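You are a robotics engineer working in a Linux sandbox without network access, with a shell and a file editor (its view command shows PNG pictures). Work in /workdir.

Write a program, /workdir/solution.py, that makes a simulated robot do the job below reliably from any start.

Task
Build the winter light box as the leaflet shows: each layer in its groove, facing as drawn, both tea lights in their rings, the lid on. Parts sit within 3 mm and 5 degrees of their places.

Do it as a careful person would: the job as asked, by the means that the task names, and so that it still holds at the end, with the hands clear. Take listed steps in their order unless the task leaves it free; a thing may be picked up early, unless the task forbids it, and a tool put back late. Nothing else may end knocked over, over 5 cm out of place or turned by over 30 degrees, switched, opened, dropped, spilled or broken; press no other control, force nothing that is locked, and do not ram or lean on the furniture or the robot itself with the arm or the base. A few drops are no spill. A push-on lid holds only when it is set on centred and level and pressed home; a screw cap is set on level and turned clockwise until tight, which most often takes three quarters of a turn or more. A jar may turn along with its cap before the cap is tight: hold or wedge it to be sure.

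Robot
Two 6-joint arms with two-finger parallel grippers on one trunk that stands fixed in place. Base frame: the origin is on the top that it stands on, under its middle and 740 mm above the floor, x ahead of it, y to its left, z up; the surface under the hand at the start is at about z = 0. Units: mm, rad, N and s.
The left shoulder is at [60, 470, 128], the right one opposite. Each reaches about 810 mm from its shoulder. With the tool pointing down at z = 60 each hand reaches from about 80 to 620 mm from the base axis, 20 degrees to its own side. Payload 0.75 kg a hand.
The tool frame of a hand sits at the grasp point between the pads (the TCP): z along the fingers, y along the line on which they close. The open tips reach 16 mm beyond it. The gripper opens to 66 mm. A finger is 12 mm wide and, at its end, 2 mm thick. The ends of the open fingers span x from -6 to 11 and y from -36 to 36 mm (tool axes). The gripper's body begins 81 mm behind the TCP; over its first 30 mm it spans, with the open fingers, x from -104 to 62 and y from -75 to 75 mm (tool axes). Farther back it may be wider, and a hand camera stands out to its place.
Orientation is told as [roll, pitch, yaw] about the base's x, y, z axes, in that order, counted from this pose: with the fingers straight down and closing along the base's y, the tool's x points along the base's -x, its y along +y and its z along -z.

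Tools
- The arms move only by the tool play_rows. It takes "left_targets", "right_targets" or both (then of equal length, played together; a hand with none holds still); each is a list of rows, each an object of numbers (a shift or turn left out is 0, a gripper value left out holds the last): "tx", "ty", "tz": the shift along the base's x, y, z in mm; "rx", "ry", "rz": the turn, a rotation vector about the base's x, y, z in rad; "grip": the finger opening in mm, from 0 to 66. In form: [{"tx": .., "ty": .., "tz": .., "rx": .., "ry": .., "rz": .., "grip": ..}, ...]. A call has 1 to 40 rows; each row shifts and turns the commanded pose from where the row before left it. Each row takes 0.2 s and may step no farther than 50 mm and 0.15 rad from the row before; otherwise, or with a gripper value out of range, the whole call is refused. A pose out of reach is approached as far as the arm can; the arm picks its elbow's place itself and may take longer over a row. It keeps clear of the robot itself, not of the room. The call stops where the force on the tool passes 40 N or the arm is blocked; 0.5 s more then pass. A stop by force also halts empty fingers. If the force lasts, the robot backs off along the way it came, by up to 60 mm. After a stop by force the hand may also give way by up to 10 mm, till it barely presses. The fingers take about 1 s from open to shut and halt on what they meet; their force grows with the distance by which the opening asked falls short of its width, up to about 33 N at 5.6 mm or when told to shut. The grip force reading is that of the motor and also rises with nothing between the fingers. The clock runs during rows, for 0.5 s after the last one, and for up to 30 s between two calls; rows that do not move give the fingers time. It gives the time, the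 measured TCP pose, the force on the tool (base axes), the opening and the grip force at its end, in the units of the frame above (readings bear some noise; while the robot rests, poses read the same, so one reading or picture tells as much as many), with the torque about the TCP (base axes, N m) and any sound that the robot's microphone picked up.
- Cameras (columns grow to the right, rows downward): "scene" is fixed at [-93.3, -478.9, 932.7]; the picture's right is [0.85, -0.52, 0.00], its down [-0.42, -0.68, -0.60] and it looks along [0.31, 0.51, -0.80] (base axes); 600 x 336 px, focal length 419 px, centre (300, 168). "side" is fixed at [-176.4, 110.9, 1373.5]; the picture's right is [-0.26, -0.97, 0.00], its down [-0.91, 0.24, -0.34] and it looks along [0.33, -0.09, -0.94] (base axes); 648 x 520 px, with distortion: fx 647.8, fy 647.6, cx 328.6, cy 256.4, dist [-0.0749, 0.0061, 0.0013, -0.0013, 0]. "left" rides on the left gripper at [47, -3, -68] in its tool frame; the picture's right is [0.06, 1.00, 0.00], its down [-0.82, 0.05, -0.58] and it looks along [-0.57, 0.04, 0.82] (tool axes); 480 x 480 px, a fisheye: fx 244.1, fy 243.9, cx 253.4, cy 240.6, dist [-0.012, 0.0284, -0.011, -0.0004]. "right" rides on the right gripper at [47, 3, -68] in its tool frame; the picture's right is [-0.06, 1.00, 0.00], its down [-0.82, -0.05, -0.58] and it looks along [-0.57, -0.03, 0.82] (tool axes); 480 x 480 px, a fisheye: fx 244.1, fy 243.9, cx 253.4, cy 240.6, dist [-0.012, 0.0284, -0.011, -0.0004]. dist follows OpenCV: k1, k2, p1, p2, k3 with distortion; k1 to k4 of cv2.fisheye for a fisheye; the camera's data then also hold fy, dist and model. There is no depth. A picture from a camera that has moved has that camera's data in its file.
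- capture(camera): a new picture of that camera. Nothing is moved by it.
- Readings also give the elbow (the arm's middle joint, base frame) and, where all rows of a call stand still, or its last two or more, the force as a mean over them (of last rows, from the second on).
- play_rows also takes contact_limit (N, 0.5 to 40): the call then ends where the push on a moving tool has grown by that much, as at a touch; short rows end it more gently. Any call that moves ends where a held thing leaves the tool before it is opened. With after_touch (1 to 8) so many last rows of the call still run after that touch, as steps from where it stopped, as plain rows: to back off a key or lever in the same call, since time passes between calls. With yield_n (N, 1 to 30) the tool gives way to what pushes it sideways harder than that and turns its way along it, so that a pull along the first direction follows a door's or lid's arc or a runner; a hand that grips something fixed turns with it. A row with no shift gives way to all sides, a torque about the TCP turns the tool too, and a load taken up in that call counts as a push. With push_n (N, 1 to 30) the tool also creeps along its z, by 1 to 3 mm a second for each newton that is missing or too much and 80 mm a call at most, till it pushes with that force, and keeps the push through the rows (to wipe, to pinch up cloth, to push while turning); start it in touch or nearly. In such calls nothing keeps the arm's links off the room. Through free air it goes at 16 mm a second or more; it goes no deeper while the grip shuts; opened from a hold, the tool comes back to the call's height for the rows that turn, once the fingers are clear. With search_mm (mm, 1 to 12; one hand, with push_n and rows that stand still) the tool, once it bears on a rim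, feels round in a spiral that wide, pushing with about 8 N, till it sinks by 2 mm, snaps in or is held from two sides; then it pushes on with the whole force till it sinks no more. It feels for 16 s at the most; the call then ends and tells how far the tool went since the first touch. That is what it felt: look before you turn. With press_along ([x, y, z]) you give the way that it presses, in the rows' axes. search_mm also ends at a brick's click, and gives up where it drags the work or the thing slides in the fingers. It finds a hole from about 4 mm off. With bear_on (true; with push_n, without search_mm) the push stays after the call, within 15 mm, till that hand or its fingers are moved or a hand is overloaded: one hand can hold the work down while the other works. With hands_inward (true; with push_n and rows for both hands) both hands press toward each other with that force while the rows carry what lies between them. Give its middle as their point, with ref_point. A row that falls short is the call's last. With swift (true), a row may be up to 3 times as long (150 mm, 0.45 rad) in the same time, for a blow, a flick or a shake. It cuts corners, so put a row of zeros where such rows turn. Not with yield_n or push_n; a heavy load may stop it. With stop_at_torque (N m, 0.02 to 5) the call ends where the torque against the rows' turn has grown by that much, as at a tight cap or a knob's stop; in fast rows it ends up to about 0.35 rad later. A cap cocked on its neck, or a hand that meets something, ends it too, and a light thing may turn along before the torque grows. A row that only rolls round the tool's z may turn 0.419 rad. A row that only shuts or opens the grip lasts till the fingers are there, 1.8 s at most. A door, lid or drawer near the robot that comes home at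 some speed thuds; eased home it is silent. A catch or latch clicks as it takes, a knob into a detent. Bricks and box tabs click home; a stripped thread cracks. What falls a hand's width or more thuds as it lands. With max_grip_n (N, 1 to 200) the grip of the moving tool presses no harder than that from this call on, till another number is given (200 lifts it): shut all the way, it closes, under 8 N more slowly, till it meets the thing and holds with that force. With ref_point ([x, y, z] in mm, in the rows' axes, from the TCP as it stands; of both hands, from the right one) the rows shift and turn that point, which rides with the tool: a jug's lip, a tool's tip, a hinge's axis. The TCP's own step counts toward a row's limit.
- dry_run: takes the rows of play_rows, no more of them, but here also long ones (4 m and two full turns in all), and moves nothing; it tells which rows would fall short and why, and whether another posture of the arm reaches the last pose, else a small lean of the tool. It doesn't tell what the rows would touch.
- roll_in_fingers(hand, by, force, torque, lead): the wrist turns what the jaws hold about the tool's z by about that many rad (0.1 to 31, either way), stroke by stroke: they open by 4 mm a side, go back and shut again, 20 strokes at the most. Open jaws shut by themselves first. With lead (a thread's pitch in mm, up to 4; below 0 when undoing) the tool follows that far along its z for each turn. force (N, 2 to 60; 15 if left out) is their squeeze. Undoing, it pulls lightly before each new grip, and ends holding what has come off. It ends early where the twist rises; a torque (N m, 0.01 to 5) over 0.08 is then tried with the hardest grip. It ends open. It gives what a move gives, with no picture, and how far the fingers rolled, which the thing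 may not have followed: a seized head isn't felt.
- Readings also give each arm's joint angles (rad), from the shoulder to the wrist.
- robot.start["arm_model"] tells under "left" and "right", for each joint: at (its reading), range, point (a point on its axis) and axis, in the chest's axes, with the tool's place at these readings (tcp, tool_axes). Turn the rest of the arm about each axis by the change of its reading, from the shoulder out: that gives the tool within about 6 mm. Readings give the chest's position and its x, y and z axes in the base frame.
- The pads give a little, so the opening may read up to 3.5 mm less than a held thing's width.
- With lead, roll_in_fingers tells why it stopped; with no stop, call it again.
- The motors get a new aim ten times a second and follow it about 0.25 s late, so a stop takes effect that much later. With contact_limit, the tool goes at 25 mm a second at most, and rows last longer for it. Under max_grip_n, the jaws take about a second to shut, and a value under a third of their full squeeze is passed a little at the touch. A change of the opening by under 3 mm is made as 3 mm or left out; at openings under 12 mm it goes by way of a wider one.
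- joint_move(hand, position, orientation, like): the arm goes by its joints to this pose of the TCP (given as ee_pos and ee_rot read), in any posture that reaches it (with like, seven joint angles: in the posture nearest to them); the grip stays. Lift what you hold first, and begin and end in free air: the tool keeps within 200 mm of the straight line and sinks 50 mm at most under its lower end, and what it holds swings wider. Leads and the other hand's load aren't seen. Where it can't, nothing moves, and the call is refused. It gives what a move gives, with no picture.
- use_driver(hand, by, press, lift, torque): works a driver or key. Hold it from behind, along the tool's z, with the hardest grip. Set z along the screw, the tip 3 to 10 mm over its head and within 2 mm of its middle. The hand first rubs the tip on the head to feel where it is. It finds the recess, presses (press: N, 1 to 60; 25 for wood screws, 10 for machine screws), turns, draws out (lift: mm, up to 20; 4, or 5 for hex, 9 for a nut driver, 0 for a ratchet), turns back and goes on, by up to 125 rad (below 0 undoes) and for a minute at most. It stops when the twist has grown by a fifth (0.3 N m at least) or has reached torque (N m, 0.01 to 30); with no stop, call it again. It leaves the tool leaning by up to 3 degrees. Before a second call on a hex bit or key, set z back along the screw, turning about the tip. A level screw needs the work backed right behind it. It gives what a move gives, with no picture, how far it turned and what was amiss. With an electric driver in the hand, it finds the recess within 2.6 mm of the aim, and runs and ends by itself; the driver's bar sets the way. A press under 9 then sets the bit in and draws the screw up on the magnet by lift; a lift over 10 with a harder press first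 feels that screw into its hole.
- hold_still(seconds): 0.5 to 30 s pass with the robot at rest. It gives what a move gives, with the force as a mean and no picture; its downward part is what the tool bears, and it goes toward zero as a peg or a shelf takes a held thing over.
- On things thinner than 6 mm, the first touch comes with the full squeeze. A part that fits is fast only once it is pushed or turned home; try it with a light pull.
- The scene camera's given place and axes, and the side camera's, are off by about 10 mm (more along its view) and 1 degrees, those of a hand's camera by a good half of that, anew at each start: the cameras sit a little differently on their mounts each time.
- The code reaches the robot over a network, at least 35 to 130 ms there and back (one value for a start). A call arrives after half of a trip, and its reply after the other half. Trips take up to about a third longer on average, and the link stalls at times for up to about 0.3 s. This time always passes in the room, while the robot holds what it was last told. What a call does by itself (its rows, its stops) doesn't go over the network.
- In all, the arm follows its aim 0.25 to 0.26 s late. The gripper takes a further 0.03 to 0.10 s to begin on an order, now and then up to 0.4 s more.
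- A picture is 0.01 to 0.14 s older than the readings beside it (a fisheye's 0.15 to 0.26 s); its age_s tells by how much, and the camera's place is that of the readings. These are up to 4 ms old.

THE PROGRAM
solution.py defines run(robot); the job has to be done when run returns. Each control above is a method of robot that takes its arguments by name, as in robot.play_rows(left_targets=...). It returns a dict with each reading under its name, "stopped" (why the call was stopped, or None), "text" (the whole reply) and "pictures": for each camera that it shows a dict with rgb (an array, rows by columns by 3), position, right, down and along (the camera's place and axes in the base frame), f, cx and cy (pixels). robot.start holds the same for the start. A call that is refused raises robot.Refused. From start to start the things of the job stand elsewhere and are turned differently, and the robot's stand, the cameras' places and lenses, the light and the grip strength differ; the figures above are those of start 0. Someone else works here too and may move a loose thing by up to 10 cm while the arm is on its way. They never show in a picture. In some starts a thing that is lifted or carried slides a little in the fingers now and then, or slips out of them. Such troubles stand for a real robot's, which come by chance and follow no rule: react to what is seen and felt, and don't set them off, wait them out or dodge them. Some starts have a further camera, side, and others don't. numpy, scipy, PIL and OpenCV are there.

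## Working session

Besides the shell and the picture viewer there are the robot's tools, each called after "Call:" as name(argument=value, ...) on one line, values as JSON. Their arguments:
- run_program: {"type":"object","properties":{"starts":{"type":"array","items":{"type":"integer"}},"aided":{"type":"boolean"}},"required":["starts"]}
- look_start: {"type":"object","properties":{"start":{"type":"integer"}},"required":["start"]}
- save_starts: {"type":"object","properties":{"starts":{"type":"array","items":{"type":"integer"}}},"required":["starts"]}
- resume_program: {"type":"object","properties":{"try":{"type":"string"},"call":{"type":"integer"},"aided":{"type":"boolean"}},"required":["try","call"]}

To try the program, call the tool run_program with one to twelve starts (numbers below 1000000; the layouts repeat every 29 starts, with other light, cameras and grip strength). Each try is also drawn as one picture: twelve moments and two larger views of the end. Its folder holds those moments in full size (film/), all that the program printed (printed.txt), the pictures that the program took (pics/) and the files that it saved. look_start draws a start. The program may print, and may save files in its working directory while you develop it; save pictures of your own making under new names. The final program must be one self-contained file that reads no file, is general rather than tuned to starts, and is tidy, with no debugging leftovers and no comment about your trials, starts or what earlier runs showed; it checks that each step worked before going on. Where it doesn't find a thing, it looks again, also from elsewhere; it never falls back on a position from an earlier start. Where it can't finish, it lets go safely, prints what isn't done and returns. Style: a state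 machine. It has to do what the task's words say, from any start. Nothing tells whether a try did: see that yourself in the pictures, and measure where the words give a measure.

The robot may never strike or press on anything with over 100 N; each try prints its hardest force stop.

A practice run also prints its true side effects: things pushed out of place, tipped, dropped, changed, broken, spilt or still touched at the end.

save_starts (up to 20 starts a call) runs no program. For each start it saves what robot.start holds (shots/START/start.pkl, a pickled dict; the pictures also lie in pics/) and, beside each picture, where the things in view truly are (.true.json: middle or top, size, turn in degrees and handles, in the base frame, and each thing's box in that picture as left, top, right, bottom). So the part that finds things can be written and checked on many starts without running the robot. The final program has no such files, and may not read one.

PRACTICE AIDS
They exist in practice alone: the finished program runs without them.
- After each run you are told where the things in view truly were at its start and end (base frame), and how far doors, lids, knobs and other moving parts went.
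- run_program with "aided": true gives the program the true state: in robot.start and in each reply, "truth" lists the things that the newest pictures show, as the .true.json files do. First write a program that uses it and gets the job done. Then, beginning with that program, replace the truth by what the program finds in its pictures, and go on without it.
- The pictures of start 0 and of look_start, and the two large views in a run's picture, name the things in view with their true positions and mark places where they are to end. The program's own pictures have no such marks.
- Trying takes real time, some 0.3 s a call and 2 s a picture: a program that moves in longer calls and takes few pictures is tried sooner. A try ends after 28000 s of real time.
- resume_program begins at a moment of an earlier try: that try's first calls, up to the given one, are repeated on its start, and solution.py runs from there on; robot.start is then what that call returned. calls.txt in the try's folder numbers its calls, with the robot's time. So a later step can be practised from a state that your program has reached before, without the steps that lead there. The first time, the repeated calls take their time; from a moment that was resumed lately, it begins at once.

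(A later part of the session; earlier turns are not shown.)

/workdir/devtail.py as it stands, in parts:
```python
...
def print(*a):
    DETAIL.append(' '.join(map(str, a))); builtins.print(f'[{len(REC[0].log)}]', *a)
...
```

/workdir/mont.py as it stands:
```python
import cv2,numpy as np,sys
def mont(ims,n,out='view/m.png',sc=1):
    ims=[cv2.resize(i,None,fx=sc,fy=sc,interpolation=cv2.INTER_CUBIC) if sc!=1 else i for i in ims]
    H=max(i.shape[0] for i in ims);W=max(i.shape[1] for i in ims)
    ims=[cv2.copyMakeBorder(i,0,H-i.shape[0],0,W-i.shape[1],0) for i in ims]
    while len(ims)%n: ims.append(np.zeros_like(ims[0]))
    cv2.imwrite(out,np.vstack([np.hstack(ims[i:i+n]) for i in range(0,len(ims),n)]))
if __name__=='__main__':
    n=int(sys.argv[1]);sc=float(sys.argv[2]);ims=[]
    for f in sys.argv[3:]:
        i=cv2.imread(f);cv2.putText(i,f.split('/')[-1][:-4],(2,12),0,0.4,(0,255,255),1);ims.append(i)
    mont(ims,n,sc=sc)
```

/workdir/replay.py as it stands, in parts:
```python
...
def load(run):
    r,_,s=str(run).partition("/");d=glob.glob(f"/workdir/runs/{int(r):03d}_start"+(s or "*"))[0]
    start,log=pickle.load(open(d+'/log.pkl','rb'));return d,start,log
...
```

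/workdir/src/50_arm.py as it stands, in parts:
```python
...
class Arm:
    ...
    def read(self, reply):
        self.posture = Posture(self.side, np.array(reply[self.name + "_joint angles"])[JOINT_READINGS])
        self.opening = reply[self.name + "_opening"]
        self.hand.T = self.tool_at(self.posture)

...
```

Call:
run_program(starts=[0,5,11], aided=true)

```text
start 0: the program ran to its end; ended at 843 s after 553 calls; force stops 0; side effects: none; picture: runs/012_start0/film.png
truly, at the start (base frame, mm): red oval layer middle [328.0, -170.0, 52.0], turned -90.0 degrees; white snowman layer middle [228.0, 230.0, 52.0], turned -90.0 degrees; brown cottage layer middle [378.0, 230.0, 52.0], turned -90.0 degrees; green fir layer middle [278.0, -170.0, 52.0], turned -90.0 degrees; teal hill layer middle [278.0, 230.0, 52.0], turned -90.0 degrees; purple mountain layer middle [378.0, -170.0, 52.0], turned -90.0 degrees; blue sky layer middle [328.0, 230.0, 52.0], turned -90.0 degrees; battery tea light middle [126.0, 328.0, 25.0], turned -6.0 degrees; battery tea light middle [170.0, 249.0, 25.0], turned 59.0 degrees; red case lid middle [165.0, -243.0, 24.0], turned -92.0 degrees; grooved case middle [225.0, 30.0, 57.0], turned -90.0 degrees; beige project board middle [268.0, 30.0, 11.0], turned -90.0 degrees; light box leaflet middle [536.0, 30.0, 133.0], turned -90.0 degrees
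truly, at the end (base frame, mm): red oval layer middle [150.0, 9.0, 60.0], turned -91.0 degrees; white snowman layer middle [163.0, 8.0, 60.0], turned -91.0 degrees; brown cottage layer middle [175.0, 7.0, 60.0], turned -91.0 degrees; green fir layer middle [188.0, 8.0, 60.0], turned -91.0 degrees; teal hill layer middle [201.0, 8.0, 60.0], turned -91.0 degrees; purple mountain layer middle [214.0, 8.0, 60.0], turned -91.0 degrees; blue sky layer middle [228.0, 7.0, 60.0], turned -91.0 degrees; battery tea light middle [275.0, 40.0, 33.0], turned -20.0 degrees; battery tea light middle [274.0, -28.0, 33.0], turned 62.0 degrees; red case lid middle [188.0, 7.0, 115.0], turned -91.0 degrees; grooved case middle [220.0, 7.0, 57.0], turned -91.0 degrees; beige project board middle [260.0, 27.0, 11.0], turned -91.0 degrees; light box leaflet middle [536.0, 30.0, 133.0], turned -90.0 degrees
[224] Setback in CHECK: the teal layer does not sit right
[321] Setback in INSERT: the brown layer has snagged
[369] Setback in CHECK: the brown layer does not sit right
[425] Setback in APPROACH: the red layer is not where it was
[430] Setback in APPROACH: the red layer is not where it was
[436] Setback in APPROACH: the red layer is not where it was
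[522] Setback in INSERT: the lid has snagged
[553] The light box is built.
[553] cpu 128 t 842

start 5: the program ran to its end; ended at 878 s after 619 calls; force stops 0; side effects: none; picture: runs/012_start5/film.png
truly, at the start (base frame, mm): red oval layer middle [378.0, -270.0, 52.0], turned -90.0 degrees; white snowman layer middle [278.0, 130.0, 52.0], turned -90.0 degrees; brown cottage layer middle [428.0, 130.0, 52.0], turned -90.0 degrees; green fir layer middle [328.0, -270.0, 52.0], turned -90.0 degrees; teal hill layer middle [328.0, 130.0, 52.0], turned -90.0 degrees; purple mountain layer middle [428.0, -270.0, 52.0], turned -90.0 degrees; blue sky layer middle [378.0, 130.0, 52.0], turned -90.0 degrees; battery tea light middle [172.0, 80.0, 25.0], turned -146.0 degrees; battery tea light middle [173.0, 249.0, 25.0], turned -14.0 degrees; red case lid middle [188.0, -279.0, 24.0], turned 161.0 degrees; grooved case middle [275.0, -70.0, 57.0], turned -90.0 degrees; beige project board middle [318.0, -70.0, 11.0], turned -90.0 degrees; light box leaflet middle [580.0, -101.0, 133.0], turned -90.0 degrees
truly, at the end (base frame, mm): red oval layer middle [201.0, -63.0, 60.0], turned -90.0 degrees; white snowman layer middle [214.0, -63.0, 60.0], turned -90.0 degrees; brown cottage layer middle [227.0, -64.0, 60.0], turned -90.0 degrees; green fir layer middle [240.0, -64.0, 60.0], turned -90.0 degrees; teal hill layer middle [252.0, -64.0, 60.0], turned -90.0 degrees; purple mountain layer middle [265.0, -64.0, 60.0], turned -90.0 degrees; blue sky layer middle [278.0, -64.0, 60.0], turned -90.0 degrees; battery tea light middle [324.0, -98.0, 33.0], turned -41.0 degrees; battery tea light middle [326.0, -31.0, 33.0], turned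 -13.0 degrees; red case lid middle [239.0, -64.0, 115.0], turned 90.0 degrees; grooved case middle [271.0, -64.0, 57.0], turned -90.0 degrees; beige project board middle [316.0, -69.0, 11.0], turned -90.0 degrees
[504] Setback in INSERT: the lid has snagged
[541] Setback in INSERT: the lid has snagged
[572] Setback in INSERT: the lid has snagged
[591] Setback in INSERT: the lid has snagged
[619] The light box is built.
[619] cpu 145 t 877

start 11: the program ran to its end; ended at 593 s after 387 calls; force stops 0; side effects: none; picture: runs/012_start11/film.png
truly, at the start (base frame, mm): red oval layer middle [378.0, -320.0, 52.0], turned -90.0 degrees; white snowman layer middle [278.0, 80.0, 52.0], turned -90.0 degrees; brown cottage layer middle [428.0, 80.0, 52.0], turned -90.0 degrees; green fir layer middle [328.0, -320.0, 52.0], turned -90.0 degrees; teal hill layer middle [328.0, 80.0, 52.0], turned -90.0 degrees; purple mountain layer middle [428.0, -320.0, 52.0], turned -90.0 degrees; blue sky layer middle [378.0, 80.0, 52.0], turned -90.0 degrees; battery tea light middle [322.0, 192.0, 25.0], turned 44.0 degrees; battery tea light middle [232.0, 183.0, 25.0], turned -43.0 degrees; red case lid middle [192.0, -297.0, 24.0], turned 95.0 degrees; grooved case middle [275.0, -120.0, 57.0], turned -90.0 degrees; beige project board middle [318.0, -120.0, 11.0], turned -90.0 degrees; light box leaflet middle [582.0, -110.0, 133.0], turned -90.0 degrees
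truly, at the end (base frame, mm): red oval layer middle [375.0, -318.0, 52.0], turned -90.0 degrees; white snowman layer middle [275.0, 82.0, 52.0], turned -90.0 degrees; brown cottage layer middle [432.0, 83.0, 51.0], turned -90.0 degrees; green fir layer middle [325.0, -318.0, 52.0], turned -90.0 degrees; teal hill layer middle [218.0, 314.0, 54.0], turned -94.0 degrees; purple mountain layer middle [231.0, 313.0, 54.0], turned -94.0 degrees; blue sky layer middle [244.0, 312.0, 54.0], turned -94.0 degrees; battery tea light middle [294.0, 343.0, 27.0], turned -11.0 degrees; battery tea light middle [293.0, 285.0, 32.0], turned -82.0 degrees; red case lid middle [189.0, -295.0, 24.0], turned 95.0 degrees; grooved case middle [237.0, 312.0, 51.0], turned -94.0 degrees; beige project board middle [315.0, -118.0, 11.0], turned -90.0 degrees
[153] Setback in CHECK: the blue layer does not sit right
[240] Setback in INSERT: the teal layer has snagged
[279] Setback in CHECK: the teal layer does not sit right
[280] Setback in APPROACH: there is no way to take the teal layer to its place
[280] Setback in APPROACH: there is no way to take the teal layer to its place
[280] Setback in APPROACH: there is no way to take the teal layer to its place
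[280] Setback in APPROACH: there is no way to take the teal layer to its place
[280] Setback in APPROACH: there is no way to take the teal layer to its place
[280] Setback in APPROACH: there is no way to take the teal layer to its place
[304] Setback in GRASP: the fingers missed the teal layer
[311] Setback in APPROACH: the right camera does not show the kit where it should be
[315] Setback in APPROACH: the right camera does not show the kit where it should be
[319] Setback in APPROACH: the right camera does not show the kit where it should be
[325] Setback in APPROACH: the left camera does not show the kit where it should be
[330] Setback in APPROACH: the right camera does not show the kit where it should be
[336] Setback in APPROACH: the left camera does not show the kit where it should be
[341] Setback in APPROACH: the right camera does not show the kit where it should be
[344] >> heard: thud
[354] Setback in SURVEY: the kit is not found
[364] Setback in SURVEY: the kit is not found
[374] Setback in SURVEY: the kit is not found
[385] Setback in SURVEY: the kit is not found
[387] Not done: teal layer, green layer, brown layer, white layer, red layer, lid
[387] cpu 88 t 593
```

View /workdir/runs/012_start11/film.png

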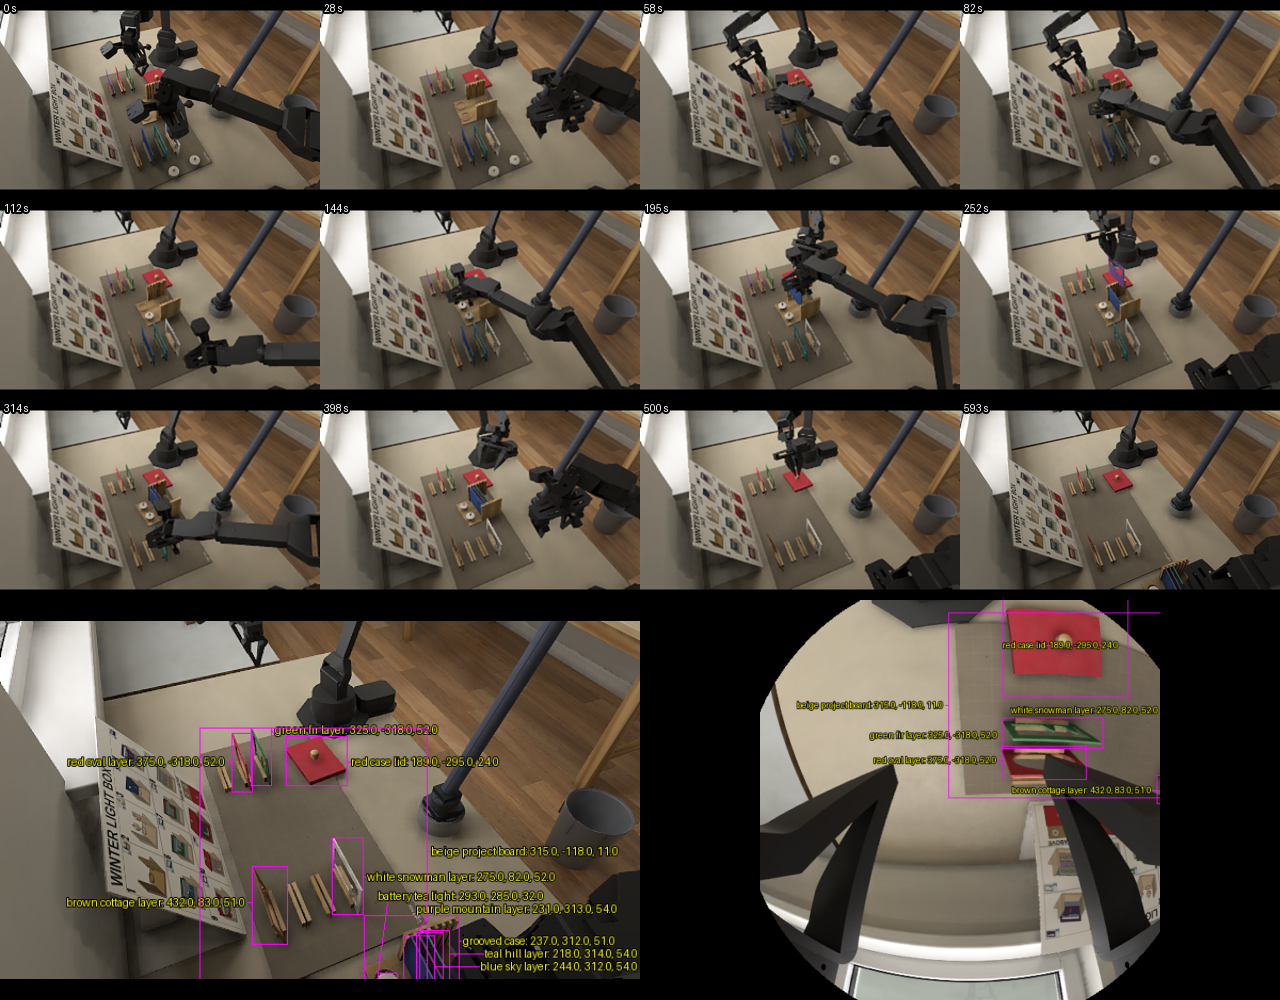

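```bash
cd /workdir && grep -n "" runs/012_start11/detail.txt | sed -n '/approach blue/,/Setback in APPROACH: the right/p' | cut -d: -f2- | cut -c1-175
```

```text
== approach blue layer call 97 t=138.1 open [47.3, 65.8]
   look#102 | l 1.8,0.9 k0.77/179 c0.80/35 p0.63/103 | c -7.8 5.9 5.9 dp -1.1 -0.6 -0.0 0.0 -1.6 0.8
   look#104 | l 0.6,0.1 k0.78/152 c0.72/23 p0.50/147 | c -8.0 6.4 5.9 dp -0.0 -0.1 -0.1 0.3 -0.0 0.1
   plan left cost 4.8 seat [ 7.  0. 60.] tool z [ 0.04 -0.47 -0.88] x [-0.08  0.88 -0.47]
== grasp blue layer call 105 t=155.3 open [32.2, 65.8]
   look#108 | l 0.7,0.3 k0.73/130 c0.80/241 p0.95/126 | c -7.9 6.1 5.7 dp 0.0 0.4 0.5 -0.5 -0.2 -0.1
== carry blue layer call 108 t=160.8 open [1.8, 65.8]
   look#110 | l 0.7,0.1 k0.94/79 c0.89/401 p0.89/125 | c -8.0 6.5 5.8 dp -0.1 0.1 0.3 -0.1 -0.1 -0.2
   look#115 | l 0.5,0.2 k0.92/71 c0.90/408 p0.87/128 | r 1.8,0.3 k0.81/59 c0.93/359 p0.93/163 | c -8.2 6.1 5.9 dp 0.0 -0.4 -1.5 0.6 0.0 -0.2
== align blue layer call 115 t=173.8 open [1.8, 65.8]
   look#118 | l 0.5,0.1 k0.94/72 c0.91/405 p0.90/125 | r 0.9,0.1 k0.75/51 c0.95/361 p0.95/159 | c -8.2 6.0 5.9 dp 0.1 0.2 -0.1 0.1 -0.0 -0.1
      stage z 100.8 miss [-0.  -2.2 -0.4] [ 0.7 -2.2 -0.1] [ 0.3 -2.1 -0.2] 
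   look#121 | l 0.7,0.1 k0.93/71 c0.90/408 p0.84/127 | r 0.5,0.1 k0.75/51 c0.94/362 p0.93/167 | c -8.2 5.9 6.0 dp 0.0 -0.0 0.2 -0.1 -0.0 -0.1
      stage z 100.8 miss [-0.5  1.6 -1. ] [-1.1  1.6 -1.8] [-0.6  1.2 -1.4] 
   look#124 | l 0.9,0.1 k0.94/71 c0.92/405 p0.77/128 | r 0.3,0.0 k0.82/57 c0.95/365 p0.93/159 | c -8.2 5.9 6.0 dp 0.0 -0.1 -0.1 -0.0 0.0 -0.1
      stage z 100.8 miss [ 1.1 -1.2  2.2] [ 0.5 -1.2  2.8] [ 0.6 -0.9  2.5] 
   look#127 | l 0.3,0.0 k0.93/72 c0.90/404 p0.83/125 | r 0.4,0.1 k0.79/56 c0.95/365 p0.92/164 | c -8.3 5.9 5.9 dp 0.1 0.1 -0.1 0.0 -0.0 -0.1
      stage z 100.8 miss [ 1.2 -1.3  1.2] [ 1.  -1.3  2.5] [ 0.7 -0.6  1.8] 
   look#130 | l 0.3,0.1 k0.94/69 c0.90/410 p0.85/125 | r 0.3,0.0 k0.78/59 c0.95/364 p0.92/169 | c -8.2 5.9 5.9 dp -0.0 -0.1 0.3 -0.1 -0.0 -0.2
      stage z 100.8 miss [-0.5  1.4  2.2] [-1.   1.4  1.9] [-0.7  1.3  2. ] OK
== insert blue layer call 130 t=185.3 open [1.8, 65.8]
   look#133 | l 0.4,0.1 k0.92/64 c0.91/408 p0.78/122 | r 0.3,0.0 k0.73/48 c0.94/355 p0.92/164 | c -8.2 6.1 5.9 dp 0.2 0.1 -0.4 0.0 -0.2 -0.2
      stage z 91.8 miss [-0.5  0.5 -0.8] [-0.   0.5 -1.1] [-0.3  0.3 -1. ] OK
   look#136 | l 0.7,0.1 k0.89/65 c0.90/410 p0.77/118 | r 0.5,0.1 k0.75/48 c0.95/352 p0.92/157 | c -8.3 6.3 6.0 dp 0.2 0.1 0.0 0.1 -0.2 -0.1
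      stage z 82.3 miss [-0.5 -0.6  1. ] [-0.1 -0.6  1.2] [-0.1 -0.5  1.1] OK
   look#139 | l 1.0,0.1 k0.98/46 c0.89/383 p0.79/110 | r 0.2,0.0 k0.79/48 c0.92/337 p0.90/142 | c -8.5 6.9 6.2 dp 0.2 -0.0 -0.3 0.1 -0.1 -0.0
      stage z 63.0 miss [0.6 0.3 0.5] [0.6 0.3 0.7] [0.8 0.4 0.6] OK
   look#142 | l 0.7,0.1 k0.97/34 c0.90/326 p0.00/0 | r 0.4,0.1 k0.71/48 c0.90/282 p0.00/0 | c -8.6 6.7 6.2
      stage z 31.0 miss [0.  0.2 0.4] [ 0.7  0.2 -0.1] [ 0.2 -0.1  0.1] OK
   look#145 | l 0.9,0.1 k0.92/25 c0.86/266 p0.00/0 | r 0.2,0.1 k0.61/93 c0.91/287 p0.00/0 | c -8.8 6.4 6.1
      stage z 0.5 miss [-0.4  0.1 -1. ] [-0.9  0.1 -1.1] [-0.5  0.  -1.1] OK
== release blue layer call 145 t=203.2 open [1.8, 65.8]
== check blue layer call 148 t=209.2 open [7.8, 65.8]
   look#150 | l 0.6,0.1 k1.00/37 c0.93/337 p0.96/72 | r 0.8,0.1 k0.75/92 c0.94/286 p1.00/48 | c -8.7 6.3 6.1 dp 0.2 0.0 0.1 0.1 0.2 0.2
   SITS blue layer False [-0.5  0.6 -2.5  0.2  0.4  0. ]
   look#153 | l 0.7,0.1 k1.00/47 c0.92/380 p0.99/75 | r 0.1,0.0 k0.78/92 c0.94/286 p1.00/47 | c -8.7 6.5 6.1 dp 0.1 -0.0 0.1 0.1 0.2 0.2
   SITS blue layer False [-0.6  0.4 -2.4  0.1  0.4 -0. ]
Setback in CHECK: the blue layer does not sit right
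== recover blue layer call 153 t=211.8 open [7.8, 65.8]
   SITS blue layer False [-0.6  0.4 -2.4  0.1  0.4 -0. ]
== approach blue layer call 154 t=214.6 open [7.8, 65.8]
   look#159 | r 1.7,0.3 k0.90/78 c0.90/357 p0.92/72 | c -8.0 7.8 6.2 dp 0.4 0.1 0.6 -0.1 0.6 -0.1
   SITS blue layer True [-1.  -0.8 -1.9 -0.1  0.9 -0.1]
   plan right cost 5.7 seat [ 7.  0. 60.] tool z [-0.04  0.47 -0.88] x [ 0.08 -0.88 -0.47]
== approach purple layer call 159 t=229.1 open [7.8, 31.7]
   look#162 | r 0.5,0.5 k0.80/176 c0.44/12 p0.60/139 | c -9.0 6.8 6.1 dp 0.3 0.5 -0.2 -0.2 -0.8 -1.2
   look#164 | r 0.5,0.1 k0.82/160 c0.24/6 p0.57/146 | c -9.0 6.8 6.1 dp 0.0 0.3 0.3 -0.0 -0.4 -0.5
   plan right cost 11.0 seat [-6.  0. 60.] tool z [-0.04  0.47 -0.88] x [ 0.08 -0.88 -0.47]
== grasp purple layer call 167 t=242.4 open [7.8, 31.7]
   look#170 | r 3.0,0.3 k0.97/89 c0.84/232 p0.96/128 | c -8.0 6.2 6.1 dp -0.1 -2.1 1.5 -0.6 0.1 -0.1
== carry purple layer call 170 t=247.4 open [7.8, 1.8]
   look#173 | r 1.7,0.1 k0.87/141 c0.87/359 p0.79/129 | c -8.4 6.8 6.1 dp 0.2 0.1 -0.1 0.2 -0.1 -0.2
   look#178 | r 1.1,0.2 k0.88/134 c0.89/358 p0.90/125 | l 3.3,0.3 k0.97/128 c0.87/278 p0.92/143 | c -8.6 7.0 6.1 dp 0.2 2.3 -1.6 0.6 -0.1 -0.1
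== align purple layer call 178 t=264.5 open [66.0, 1.8]
   look#181 | r 1.3,0.2 k0.88/126 c0.87/380 p0.88/128 | l 0.7,0.1 k0.98/126 c0.85/260 p0.91/141 | c -8.7 7.4 6.0 dp 0.3 -0.1 0.0 -0.0 -0.1 -0.1
      stage z 100.8 miss [-0.8  0.2  0.6] [-0.2  0.2  0.7] [-0.6  0.2  0.6] OK
== insert purple layer call 181 t=267.2 open [66.0, 1.8]
   look#184 | r 0.9,0.1 k0.92/115 c0.88/386 p0.79/126 | l 0.4,0.1 k0.98/120 c0.86/250 p0.91/139 | c -8.6 7.6 6.0 dp 0.6 0.1 0.1 0.1 -0.4 -0.2
      stage z 91.8 miss [0.1 1.6 0.1] [ 0.2  1.6 -0. ] [-0.2  1.5  0. ] 
   look#187 | r 1.0,0.1 k0.92/117 c0.90/383 p0.81/124 | l 0.3,0.0 k0.96/119 c0.87/253 p0.90/141 | c -8.7 7.7 6.0 dp 0.7 -0.1 0.1 -0.0 -0.6 -0.1
      stage z 91.8 miss [0.5 0.5 0.1] [ 0.2  0.5 -0.1] [0.3 0.4 0. ] OK
   look#190 | r 1.1,0.2 k0.91/112 c0.90/373 p0.91/123 | l 0.4,0.1 k0.97/120 c0.89/228 p0.88/130 | c -9.0 7.6 5.8 dp 0.7 -0.0 0.2 0.1 -0.6 -0.3
      stage z 82.3 miss [0.1 1.5 0.9] [ 0.   1.5 -0.1] [0.1 1.  0.4] OK
   look#193 | r 1.0,0.1 k0.87/83 c0.88/356 p0.88/113 | l 1.6,0.2 k0.96/121 c0.87/223 p0.85/75 | c -9.0 6.7 5.6 dp 0.4 -1.9 0.7 -0.7 -0.2 -0.5
      stage z 63.0 miss [ 1.  -2.3 -1. ] [ 0.5 -2.3  0.8] [ 1.6 -1.4 -0.1] 
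   look#196 | r 0.4,0.0 k0.90/83 c0.87/350 p0.88/114 | l 0.1,0.0 k0.97/120 c0.86/224 p0.88/80 | c -8.9 6.8 5.5 dp 0.5 -0.0 0.1 -0.0 -0.2 -0.5
      stage z 63.0 miss [ 0.5 -1.4 -3.7] [ 0.3 -1.4 -2.5] [ 0.8 -0.7 -3.1] 
   look#199 | r 0.4,0.1 k0.90/87 c0.87/351 p0.93/115 | l 0.2,0.0 k0.98/123 c0.87/223 p0.87/77 | c -9.4 7.9 5.8 dp 0.6 -0.0 -0.1 -0.0 -0.3 -0.5
      stage z 63.0 miss [ 0.4 -1.1 -1.5] [-0.1 -1.1 -1.3] [ 0.  -1.  -1.4] OK
   look#202 | r 0.9,0.1 k0.89/63 c0.89/290 p0.00/0 | l 0.7,0.0 k0.97/123 c0.88/244 p0.00/0 | c -10.1 9.5 6.2
      stage z 31.0 miss [ 1.8 -1.2  1.9] [ 0.6 -1.2  1.4] [ 0.9 -1.5  1.7] OK
   look#205 | r 0.7,0.1 k0.72/39 c0.74/215 p0.00/0 | l 0.2,0.0 k0.91/130 c0.78/303 p0.00/0 | c -10.2 10.1 6.2
      stage z 0.5 miss [ 0.7 -0.9  0.7] [ 0.4 -0.9  0.7] [ 0.2 -0.9  0.7] OK
== release purple layer call 205 t=291.3 open [66.0, 1.8]
== check purple layer call 208 t=297.7 open [66.0, 7.8]
   look#210 | r 0.3,0.0 k0.85/68 c0.88/303 p0.92/104 | l 0.8,0.1 k0.95/131 c0.87/304 p0.97/35 | c -10.0 10.1 6.3 dp 0.6 0.2 -0.1 -0.2 0.5 -0.1
   SITS purple layer True [ 0.5 -1.3  0.7 -0.3  0.2 -0.1]
== approach teal layer call 210 t=297.7 open [66.0, 7.8]
   look#216 | l 2.0,0.3 k0.83/232 c0.58/105 p0.67/127 | c -9.7 8.9 5.8 dp -0.9 -0.9 -0.2 0.1 -1.4 -0.1
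   look#218 | l 1.7,0.5 k0.74/222 c0.58/103 p0.61/174 | c -9.6 7.4 5.3 dp -0.2 -1.1 0.2 0.5 -0.9 0.9
   plan left cost 10.0 seat [-19.   0.  60.] tool z [ 0.04 -0.47 -0.88] x [-0.07  0.88 -0.47]
== grasp teal layer call 219 t=316.6 open [32.0, 7.8]
   look#222 | l 3.6,0.5 k0.59/148 c0.77/181 p0.89/122 | c -10.3 6.4 6.3 dp -0.1 1.5 1.6 -1.8 0.0 -0.2
== carry teal layer call 222 t=321.8 open [1.8, 7.8]
   look#225 | l 3.0,0.1 k0.89/102 c0.89/373 p0.93/124 | c -10.5 9.0 6.6 dp -0.2 0.4 0.5 0.0 -0.0 -0.2
   look#231 | l 1.3,0.1 k0.92/92 c0.90/378 p0.83/125 | r 3.8,0.4 k0.98/53 c0.94/263 p0.88/162 | c -10.3 8.7 6.6 dp -0.1 -0.6 -1.6 0.4 0.1 -0.2
== align teal layer call 231 t=338.0 open [1.8, 65.8]
   look#234 | l 0.4,0.1 k0.94/84 c0.87/366 p0.89/125 | r 0.4,0.1 k0.98/51 c0.93/250 p0.91/163 | c -10.3 8.6 6.6 dp -0.0 0.1 0.2 -0.1 0.0 -0.2
      stage z 100.8 miss [-2.5 -0.7 -0.1] [-2.5 -0.7  0.1] [-1.9 -0.6  0. ] 
   look#237 | l 0.5,0.1 k0.94/85 c0.89/374 p0.85/125 | r 1.0,0.2 k0.96/51 c0.94/253 p0.92/161 | c -10.2 8.5 6.6 dp -0.1 0.1 -0.1 0.0 0.1 -0.2
      stage z 100.8 miss [-0.7  0.1  0.2] [-0.7  0.1  0.1] [-0.5  0.1  0.1] OK
== insert teal layer call 237 t=342.7 open [1.8, 65.8]
   look#240 | l 0.8,0.1 k0.94/79 c0.91/378 p0.82/126 | r 0.4,0.0 k0.96/53 c0.93/256 p0.90/164 | c -10.1 8.5 6.6 dp -0.3 0.1 -0.1 0.2 0.5 -0.1
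      stage z 91.8 miss [ 1.3 -0.5  3.5] [ 2.  -0.5  3.6] [ 1.8 -0.4  3.5] 
Setback in INSERT: the teal layer has snagged
== recover teal layer call 240 t=345.4 open [1.8, 65.8]
== align teal layer call 241 t=347.7 open [1.8, 65.8]
   look#244 | l 0.5,0.1 k0.94/90 c0.90/378 p0.85/124 | r 0.6,0.1 k0.96/53 c0.93/260 p0.88/166 | c -10.0 8.4 6.5 dp -0.1 -0.1 -0.1 -0.1 0.1 -0.2
      stage z 100.8 miss [ 1.4 -0.7  3.8] [ 1.8 -0.7  4.5] [ 1.4 -0.3  4.1] 
   look#247 | l 0.8,0.1 k0.94/85 c0.89/371 p0.81/123 | r 0.8,0.1 k0.96/51 c0.92/250 p0.91/163 | c -10.2 8.4 6.5 dp -0.1 0.0 0.2 0.0 0.1 -0.2
      stage z 100.8 miss [-0.8 -0.2 -2.5] [-0.7 -0.2 -2.5] [-1.  -0.3 -2.5] 
   look#250 | l 0.3,0.1 k0.96/81 c0.88/364 p0.85/124 | r 0.2,0.0 k0.98/51 c0.93/250 p0.92/159 | c -10.2 8.4 6.6 dp 0.0 -0.0 0.0 -0.0 0.0 -0.2
      stage z 100.8 miss [-2.4 -0.5 -2.5] [-3.3 -0.5 -2.5] [-2.8 -0.5 -2.5] 
   look#253 | l 0.8,0.1 k0.94/87 c0.89/374 p0.83/125 | r 0.5,0.1 k0.98/52 c0.93/261 p0.91/163 | c -10.2 8.4 6.6 dp -0.1 0.1 -0.0 0.0 0.1 -0.2
      stage z 100.8 miss [-0.   1.2  1.9] [-1.   1.2  1.2] [-0.5  0.8  1.6] OK
== insert teal layer call 253 t=356.3 open [1.8, 65.8]
   look#256 | l 1.0,0.1 k0.91/80 c0.90/376 p0.81/124 | r 0.1,0.0 k0.94/53 c0.92/250 p0.93/162 | c -10.2 8.5 6.6 dp -0.0 0.0 0.0 -0.0 0.1 -0.2
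      stage z 91.8 miss [-0.1 -1.1  2.1] [ 0.2 -1.1  2.7] [ 0.4 -0.8  2.4] 
   look#259 | l 1.2,0.2 k0.91/76 c0.87/374 p0.74/120 | r 0.1,0.0 k0.96/53 c0.94/252 p0.93/161 | c -10.2 8.5 6.6 dp -0.1 -0.0 -0.1 0.0 0.2 -0.1
      stage z 91.8 miss [ 0.3 -0.3 -0.9] [ 0.8 -0.3 -0.6] [ 0.5 -0.2 -0.8] OK
   look#262 | l 0.2,0.0 k0.93/70 c0.88/352 p0.72/117 | r 0.5,0.1 k0.96/52 c0.93/250 p0.90/156 | c -10.2 8.7 6.6 dp -0.1 0.0 -0.1 -0.1 0.2 -0.2
      stage z 82.3 miss [-0.6 -0.4 -0.7] [ 0.  -0.4 -0.4] [-0.1 -0.2 -0.5] OK
   look#265 | l 1.0,0.1 k0.96/53 c0.88/312 p0.76/113 | r 0.1,0.0 k0.96/52 c0.94/247 p0.90/145 | c -10.2 8.7 6.5 dp 0.1 0.0 -0.6 0.0 0.2 0.1
      stage z 63.0 miss [0.5 0.1 0.6] [0.6 0.1 0.9] [0.4 0.3 0.8] OK
   look#268 | l 1.4,0.1 k1.00/35 c0.90/254 p0.00/0 | r 0.2,0.1 k0.81/72 c0.94/236 p0.00/0 | c -10.2 8.0 6.5
      stage z 31.0 miss [-0.4 -0.3  0.5] [-0.5 -0.3  0.3] [-0.4 -0.4  0.4] OK
   look#271 | l 0.5,0.1 k0.88/23 c0.80/201 p0.00/0 | r 0.3,0.1 k0.72/99 c0.84/269 p0.00/0 | c -10.1 7.7 6.5
      stage z 0.5 miss [ 0.2  0.6 -1.4] [ 0.1  0.6 -1.4] [ 0.2  0.5 -1.4] OK
== release teal layer call 271 t=376.2 open [1.8, 65.8]
== check teal layer call 274 t=382.2 open [7.8, 65.8]
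   look#276 | l 0.8,0.1 k0.94/35 c0.92/262 p0.89/72 | r 0.1,0.0 k0.82/100 c0.89/271 p1.00/46 | c -9.3 7.6 6.2 dp 0.9 -0.5 -0.5 -0.1 1.2 -0.0
   SITS teal layer False [-0.3  0.8 -2.9  0.2  1.3  0.1]
   look#279 | l 0.3,0.2 k0.98/46 c0.90/299 p0.93/76 | r 0.1,0.0 k0.94/99 c0.93/271 p1.00/48 | c -9.2 7.8 6.3 dp 1.0 -0.5 -0.5 -0.2 1.3 -0.0
   SITS teal layer False [-0.4  0.7 -2.9  0.1  1.4  0. ]
Setback in CHECK: the teal layer does not sit right
== recover teal layer call 279 t=384.7 open [7.8, 65.8]
   SITS teal layer False [-0.4  0.7 -2.9  0.1  1.4  0. ]
== approach teal layer call 280 t=387.5 open [7.8, 65.8]
Setback in APPROACH: there is no way to take the teal layer to its place
== recover teal layer call 280 t=387.5 open [7.8, 65.8]
   SITS teal layer False [-0.4  0.7 -2.9  0.1  1.4  0. ]
== approach teal layer call 280 t=387.5 open [7.8, 65.8]
Setback in APPROACH: there is no way to take the teal layer to its place
== recover teal layer call 280 t=387.5 open [7.8, 65.8]
   SITS teal layer False [-0.4  0.7 -2.9  0.1  1.4  0. ]
== approach teal layer call 280 t=387.5 open [7.8, 65.8]
Setback in APPROACH: there is no way to take the teal layer to its place
== recover teal layer call 280 t=387.5 open [7.8, 65.8]
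   SITS teal layer False [-0.4  0.7 -2.9  0.1  1.4  0. ]
== approach teal layer call 280 t=387.5 open [7.8, 65.8]
Setback in APPROACH: there is no way to take the teal layer to its place
== recover teal layer call 280 t=387.5 open [7.8, 65.8]
   SITS teal layer False [-0.4  0.7 -2.9  0.1  1.4  0. ]
== approach teal layer call 280 t=387.5 open [7.8, 65.8]
Setback in APPROACH: there is no way to take the teal layer to its place
== recover teal layer call 280 t=387.5 open [7.8, 65.8]
   SITS teal layer False [-0.4  0.7 -2.9  0.1  1.4  0. ]
== approach teal layer call 280 t=387.5 open [7.8, 65.8]
Setback in APPROACH: there is no way to take the teal layer to its place
== recover teal layer call 280 t=387.5 open [7.8, 65.8]
== survey teal layer call 280 t=387.5 open [7.8, 65.8]
   look#295 | l 0.1,0.1 k0.94/222 c0.84/227 p0.00/0 | r 0.7,0.1 k0.96/221 c0.88/314 p0.00/0 | c -8.9 8.0 6.2
   SITS teal layer False [-0.8  0.5 -2.9  0.2  1.3  0.1]
== approach teal layer call 295 t=406.5 open [66.0, 66.0]
   look#300 | l 13.4,1.2 k0.82/38 c0.89/305 p0.84/56 | c -9.2 8.0 6.1 dp -0.4 -0.1 0.5 0.1 -0.5 -0.4
   SITS teal layer False [-0.8  0.4 -2.3  0.3  0.9 -0.2]
   look#302 | l 0.5,0.3 k0.80/22 c0.86/261 p0.79/57 | c -9.0 8.1 6.1 dp -1.0 0.3 -0.4 -0.1 -1.3 -0.1
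   SITS teal layer False [-2.   0.6 -2.8  0.2 -0.5 -0.2]
   plan left cost 26.5 seat [-19.   0.  60.] tool z [ 0.06 -0.58 -0.81] x [-0.08  0.81 -0.59]
== grasp teal layer call 303 t=427.1 open [32.0, 66.0]
Setback in GRASP: the fingers missed the teal layer
== recover teal layer call 304 t=433.1 open [13.8, 66.0]
   SITS teal layer False [-2.   0.6 -2.8  0.2 -0.5 -0.2]
== approach teal layer call 305 t=434.9 open [13.8, 66.0]
   look#311 | r 0.0,0.0 k0.72/60 c0.02/233 p0.28/110 | c -9.0 8.1 6.1 dp 0.0 0.0 0.0 0.0 0.0 0.0
Setback in APPROACH: the right camera does not show the kit where it should be
```

```bash
cd /workdir && sed -n '1,/approach blue/p' runs/012_start11/detail.txt | cut -c1-165 | grep -v "^== \(release\|align\|insert\)"
```

```text
== survey  call 0 t=0 open [66.0, 66.0]
   look#14 | l 0.1,0.0 k0.82/229 c0.83/243 p0.00/0 | r 0.5,0.0 k0.73/343 c0.89/360 p0.00/0 | c 0.2 -0.4 0.0
   find left tea light [236.9 184.9   6.7]
   find right tea light [326.3 192.1   6.8]
   find blue layer [379.5  80.5  52. ]
   find purple layer [ 424.5 -319.1   51.3]
   find teal layer [330.1  80.6  51.3]
   find green layer [ 324.3 -317.8   51.1]
   find brown layer [430.1  79.2  51.7]
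   find white layer [281.1  80.9  52. ]
   find red layer [ 375.7 -318.7   52.2]
   find lid [ 190.  -293.4    5.6]
== approach left tea light call 14 t=17.1 open [66.0, 65.8]
   look#19 | l 6.5,0.7 k0.74/86 c0.00/0 p0.98/113 | c 0.2 -0.4 0.0 dp -0.1 0.4 -0.4 1.8 0.3 0.0
   look#21 | l 1.8,0.2 k0.75/60 c0.00/0 p0.94/118 | c 0.2 -0.4 0.0 dp 0.0 0.0 0.0 0.3 0.4 -0.0
   plan left cost 11.6 seat [54. 34. 14.] tool z [-0.1  -0.36 -0.93] x [ 0.25  0.89 -0.37]
== grasp left tea light call 22 t=38.5 open [54.1, 65.8]
   look#25 | l 1.2,0.3 k0.77/74 c0.00/0 p0.93/92 | c 0.2 -0.4 0.0 dp 0.6 -0.6 0.2 -0.0 -0.5 0.1
== carry left tea light call 25 t=41.9 open [35.4, 65.8]
   look#28 | l 3.5,0.3 k0.81/68 c0.93/282 p0.87/92 | c -1.1 -0.8 -0.0 dp 0.4 -0.1 -0.2 0.0 -0.7 0.1
   look#32 | l 2.6,0.2 k0.93/44 c0.86/181 p0.88/91 | r 4.4,1.1 k0.66/125 c0.78/414 p0.83/71 | c -0.4 0.1 0.0 dp 0.2 0.2 -0.0 0.4 -0.6 0.1
   look#35 | l 0.9,0.1 k0.89/36 c0.84/194 p0.94/93 | r 0.3,0.1 k0.75/106 c0.73/411 p0.72/64 | c -0.6 0.3 0.2 dp 0.1 0.1 0.0 0.1 -0.3 0.1
      stage z 7.5 miss [ 0.1  0.5 -2.8] 
   look#38 | l 0.6,0.1 k0.86/37 c0.87/189 p0.91/92 | r 0.7,0.1 k0.69/104 c0.73/414 p0.76/67 | c -0.8 0.5 0.4 dp 0.1 0.2 0.1 0.3 -0.3 0.0
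      stage z 7.5 miss [ 0.5  0.3 -3.2] 
   look#41 | l 0.5,0.1 k0.97/38 c0.84/192 p0.90/93 | r 0.2,0.1 k0.72/114 c0.77/412 p0.73/66 | c -1.5 1.4 0.9 dp 0.2 0.0 -0.1 0.1 -0.3 0.0
      stage z 7.5 miss [ 1.   1.1 -2. ] 
   look#44 | l 0.2,0.1 k0.95/41 c0.84/193 p0.91/92 | r 0.3,0.0 k0.71/112 c0.72/407 p0.73/66 | c -2.5 2.4 1.6 dp 0.1 0.2 0.1 0.2 -0.3 -0.1
      stage z 7.5 miss [ 0.4  1.  -1.1] 
   look#47 | l 0.6,0.1 k0.93/46 c0.84/194 p0.93/92 | r 0.7,0.1 k0.67/115 c0.73/398 p0.69/67 | c -3.3 3.2 2.2 dp 0.2 0.1 -0.0 0.2 -0.3 0.0
      stage z 7.5 miss [ 0.2  0.8 -1.4] 
   look#50 | l 0.5,0.1 k0.89/45 c0.86/189 p0.89/91 | r 0.2,0.1 k0.70/117 c0.74/400 p0.83/65 | c -3.8 3.3 2.4 dp 0.1 0.2 0.1 0.3 -0.4 -0.0
      stage z 7.5 miss [ 0.9  0.1 -0.4] 
   look#53 | l 0.9,0.1 k0.96/46 c0.85/192 p0.90/90 | r 0.7,0.1 k0.69/117 c0.80/399 p0.88/65 | c -4.4 3.8 2.7 dp 0.2 0.1 -0.0 0.2 -0.4 -0.0
      stage z 7.5 miss [ 0.8  0.4 -0.3] 
   look#56 | l 0.3,0.1 k0.93/46 c0.85/193 p0.89/91 | r 0.7,0.1 k0.68/118 c0.77/399 p0.89/61 | c -4.7 4.3 3.0 dp 0.2 0.1 -0.0 0.2 -0.4 0.0
      stage z 7.5 miss [ 0.2  0.4 -0.3] OK
   look#59 | l 0.7,0.1 k0.92/37 c0.87/191 p0.86/91 | r 0.2,0.0 k0.68/114 c0.73/397 p0.71/62 | c -5.5 4.8 3.4 dp 0.3 0.3 0.0 0.5 -0.6 -0.0
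      stage z 0.3 miss [1.  0.2 2.6] 
   look#62 | l 0.9,0.1 k0.89/37 c0.88/188 p0.82/92 | r 0.2,0.0 k0.69/110 c0.74/409 p0.74/62 | c -6.2 5.4 3.8 dp 0.3 -0.0 -0.1 0.0 -0.6 0.1
      stage z 0.3 miss [ 0.6 -0.3 -0.4] OK
== check left tea light call 65 t=86.1 open [47.3, 65.8]
   look#67 | l 0.3,0.2 k0.97/61 c0.87/269 p0.94/113 | r 0.6,0.1 k0.76/122 c0.76/395 p0.79/62 | c -10.1 6.9 5.9 dp -5.7 -0.4 -0.3 -0.2 -0.1 -0.0
   SITS left tea light True [  0.6  -0.9  -0.2  -0.4   0.3 -47.6]
== approach right tea light call 67 t=86.1 open [47.3, 65.8]
   look#73 | l 1.5,0.4 k0.90/88 c0.93/74 p0.95/115 | c -10.3 6.5 6.2 dp -0.9 1.1 -0.8 0.8 1.0 -0.0
   look#75 | l 0.8,0.2 k0.90/63 c0.84/70 p0.88/116 | c -10.1 5.8 6.1 dp -0.2 -0.0 -0.0 0.2 0.3 0.0
   plan left cost 10.0 seat [ 54. -34.  14.] tool z [ 0.05 -0.53 -0.85] x [-0.08  0.84 -0.53]
== grasp right tea light call 76 t=108.1 open [54.1, 65.8]
   look#79 | l 0.3,0.0 k0.86/64 c0.96/72 p0.87/90 | c -10.1 5.8 6.2 dp 0.2 -0.1 -0.1 -0.1 -0.3 -0.0
== carry right tea light call 79 t=111.7 open [35.4, 65.8]
   look#82 | l 1.1,0.1 k0.85/34 c0.95/307 p0.74/86 | c -9.7 6.7 5.8 dp 0.2 -0.2 -0.2 -0.2 -0.4 -0.1
   look#86 | l 0.6,0.2 k0.95/61 c0.78/130 p0.80/85 | r 1.4,0.1 k0.54/96 c0.79/234 p0.85/84 | c -9.6 6.8 5.6 dp 0.2 0.1 0.1 -0.1 -0.1 0.0
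   look#89 | l 1.3,0.2 k0.86/56 c0.66/91 p0.91/85 | r 0.8,0.1 k0.51/88 c0.78/234 p0.91/79 | c -9.3 6.8 5.5 dp 0.2 0.1 0.0 0.1 -0.2 -0.0
      stage z 7.5 miss [ 0.5 -0.6 -0.9] OK
   look#92 | l 0.4,0.1 k0.95/55 c0.55/86 p0.74/85 | r 0.5,0.1 k0.53/81 c0.75/231 p0.73/85 | c -9.1 6.8 5.5 dp 0.2 -0.5 -0.2 -0.3 -0.1 -0.0
      stage z 0.3 miss [-0.   0.2  0.6] OK
== check right tea light call 95 t=138.1 open [47.3, 65.8]
   look#97 | l 1.5,0.1 k0.93/74 c0.90/152 p0.83/117 | r 0.3,0.2 k0.56/102 c0.76/251 p0.79/82 | c -8.1 6.6 5.5 dp 1.9 1.2 -1.2 0.2 0.5 -0.0
   SITS right tea light True [ 0.   0.2 -0.1 -0.3  0.4 -0.6]
== approach blue layer call 97 t=138.1 open [47.3, 65.8]
```

```bash
cd /workdir && cat > casemove.py <<'E'
"""casemove.py RUN/START : calls at which the true case/board/parts moved (aided runs), with state"""
import sys,re
from replay import *
for run in sys.argv[1:]:
    d,start,log=load(run)
    st=[(int(m.group(2)),m.group(1)) for m in re.finditer(r'== (.*) call (\d+)',open(d+'/detail.txt').read())]
    last={}
    for i,(n,k,o) in enumerate(log,1):
        for t in o.get('truth',[]):
            if t['name'] in('grooved case','beige project board','light box leaflet'):
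                v=np.r_[t['centre'],t['yaw']];p=last.setdefault(t['name'],v)
                if np.abs(v-p).max()>2.5:
                    print(run,i,[s for c,s in st if c<i][-1],t['name'].split()[-1],p,'->',v);last[t['name']]=v
E
python casemove.py 12/0 12/5; python casemove.py 12/11 | head -8
```

```text
12/0 240 grasp green layer board [268.  30.  11. -90.] -> [264.  28.  11. -91.]
12/0 265 insert green layer case [225.  30.  57. -90.] -> [223.  27.  57. -90.]
12/0 288 grasp brown layer case [223.  27.  57. -90.] -> [221.  30.  57. -90.]
12/0 319 insert brown layer case [221.  30.  57. -90.] -> [224.  14.  57. -91.]
12/0 408 insert white layer case [224.  14.  57. -91.] -> [224.  11.  57. -91.]
12/0 445 grasp red layer case [224.  11.  57. -91.] -> [221.  10.  57. -91.]
12/0 445 grasp red layer board [264.  28.  11. -91.] -> [260.  27.  11. -91.]
12/0 539 insert lid case [221.  10.  57. -91.] -> [220.   7.  57. -91.]
12/5 179 insert purple layer case [275. -70.  57. -90.] -> [273. -66.  57. -90.]
12/5 292 insert green layer case [273. -66.  57. -90.] -> [270. -65.  57. -90.]
12/5 462 insert red layer case [270. -65.  57. -90.] -> [271. -62.  57. -91.]
12/11 45 align left tea light case [ 275. -120.   57.  -90.] -> [ 272. -117.   57.  -88.]
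12/11 60 insert left tea light case [ 272. -117.   57.  -88.] -> [ 269. -115.   57.  -86.]
12/11 63 release left tea light case [ 269. -115.   57.  -86.] -> [ 265. -113.   57.  -84.]
12/11 221 grasp teal layer case [ 265. -113.   57.  -84.] -> [ 261. -110.   57.  -83.]
12/11 221 grasp teal layer board [ 318. -120.   11.  -90.] -> [ 313. -119.   11.  -90.]
12/11 304 grasp teal layer case [ 261. -110.   57.  -83.] -> [ 254. -111.   57.  -84.]
12/11 305 recover teal layer case [ 254. -111.   57.  -84.] -> [ 251. -108.   80.  -84.]
12/11 306 approach teal layer case [ 251. -108.   80.  -84.] -> [ 250. -108.  129.  -85.]
```

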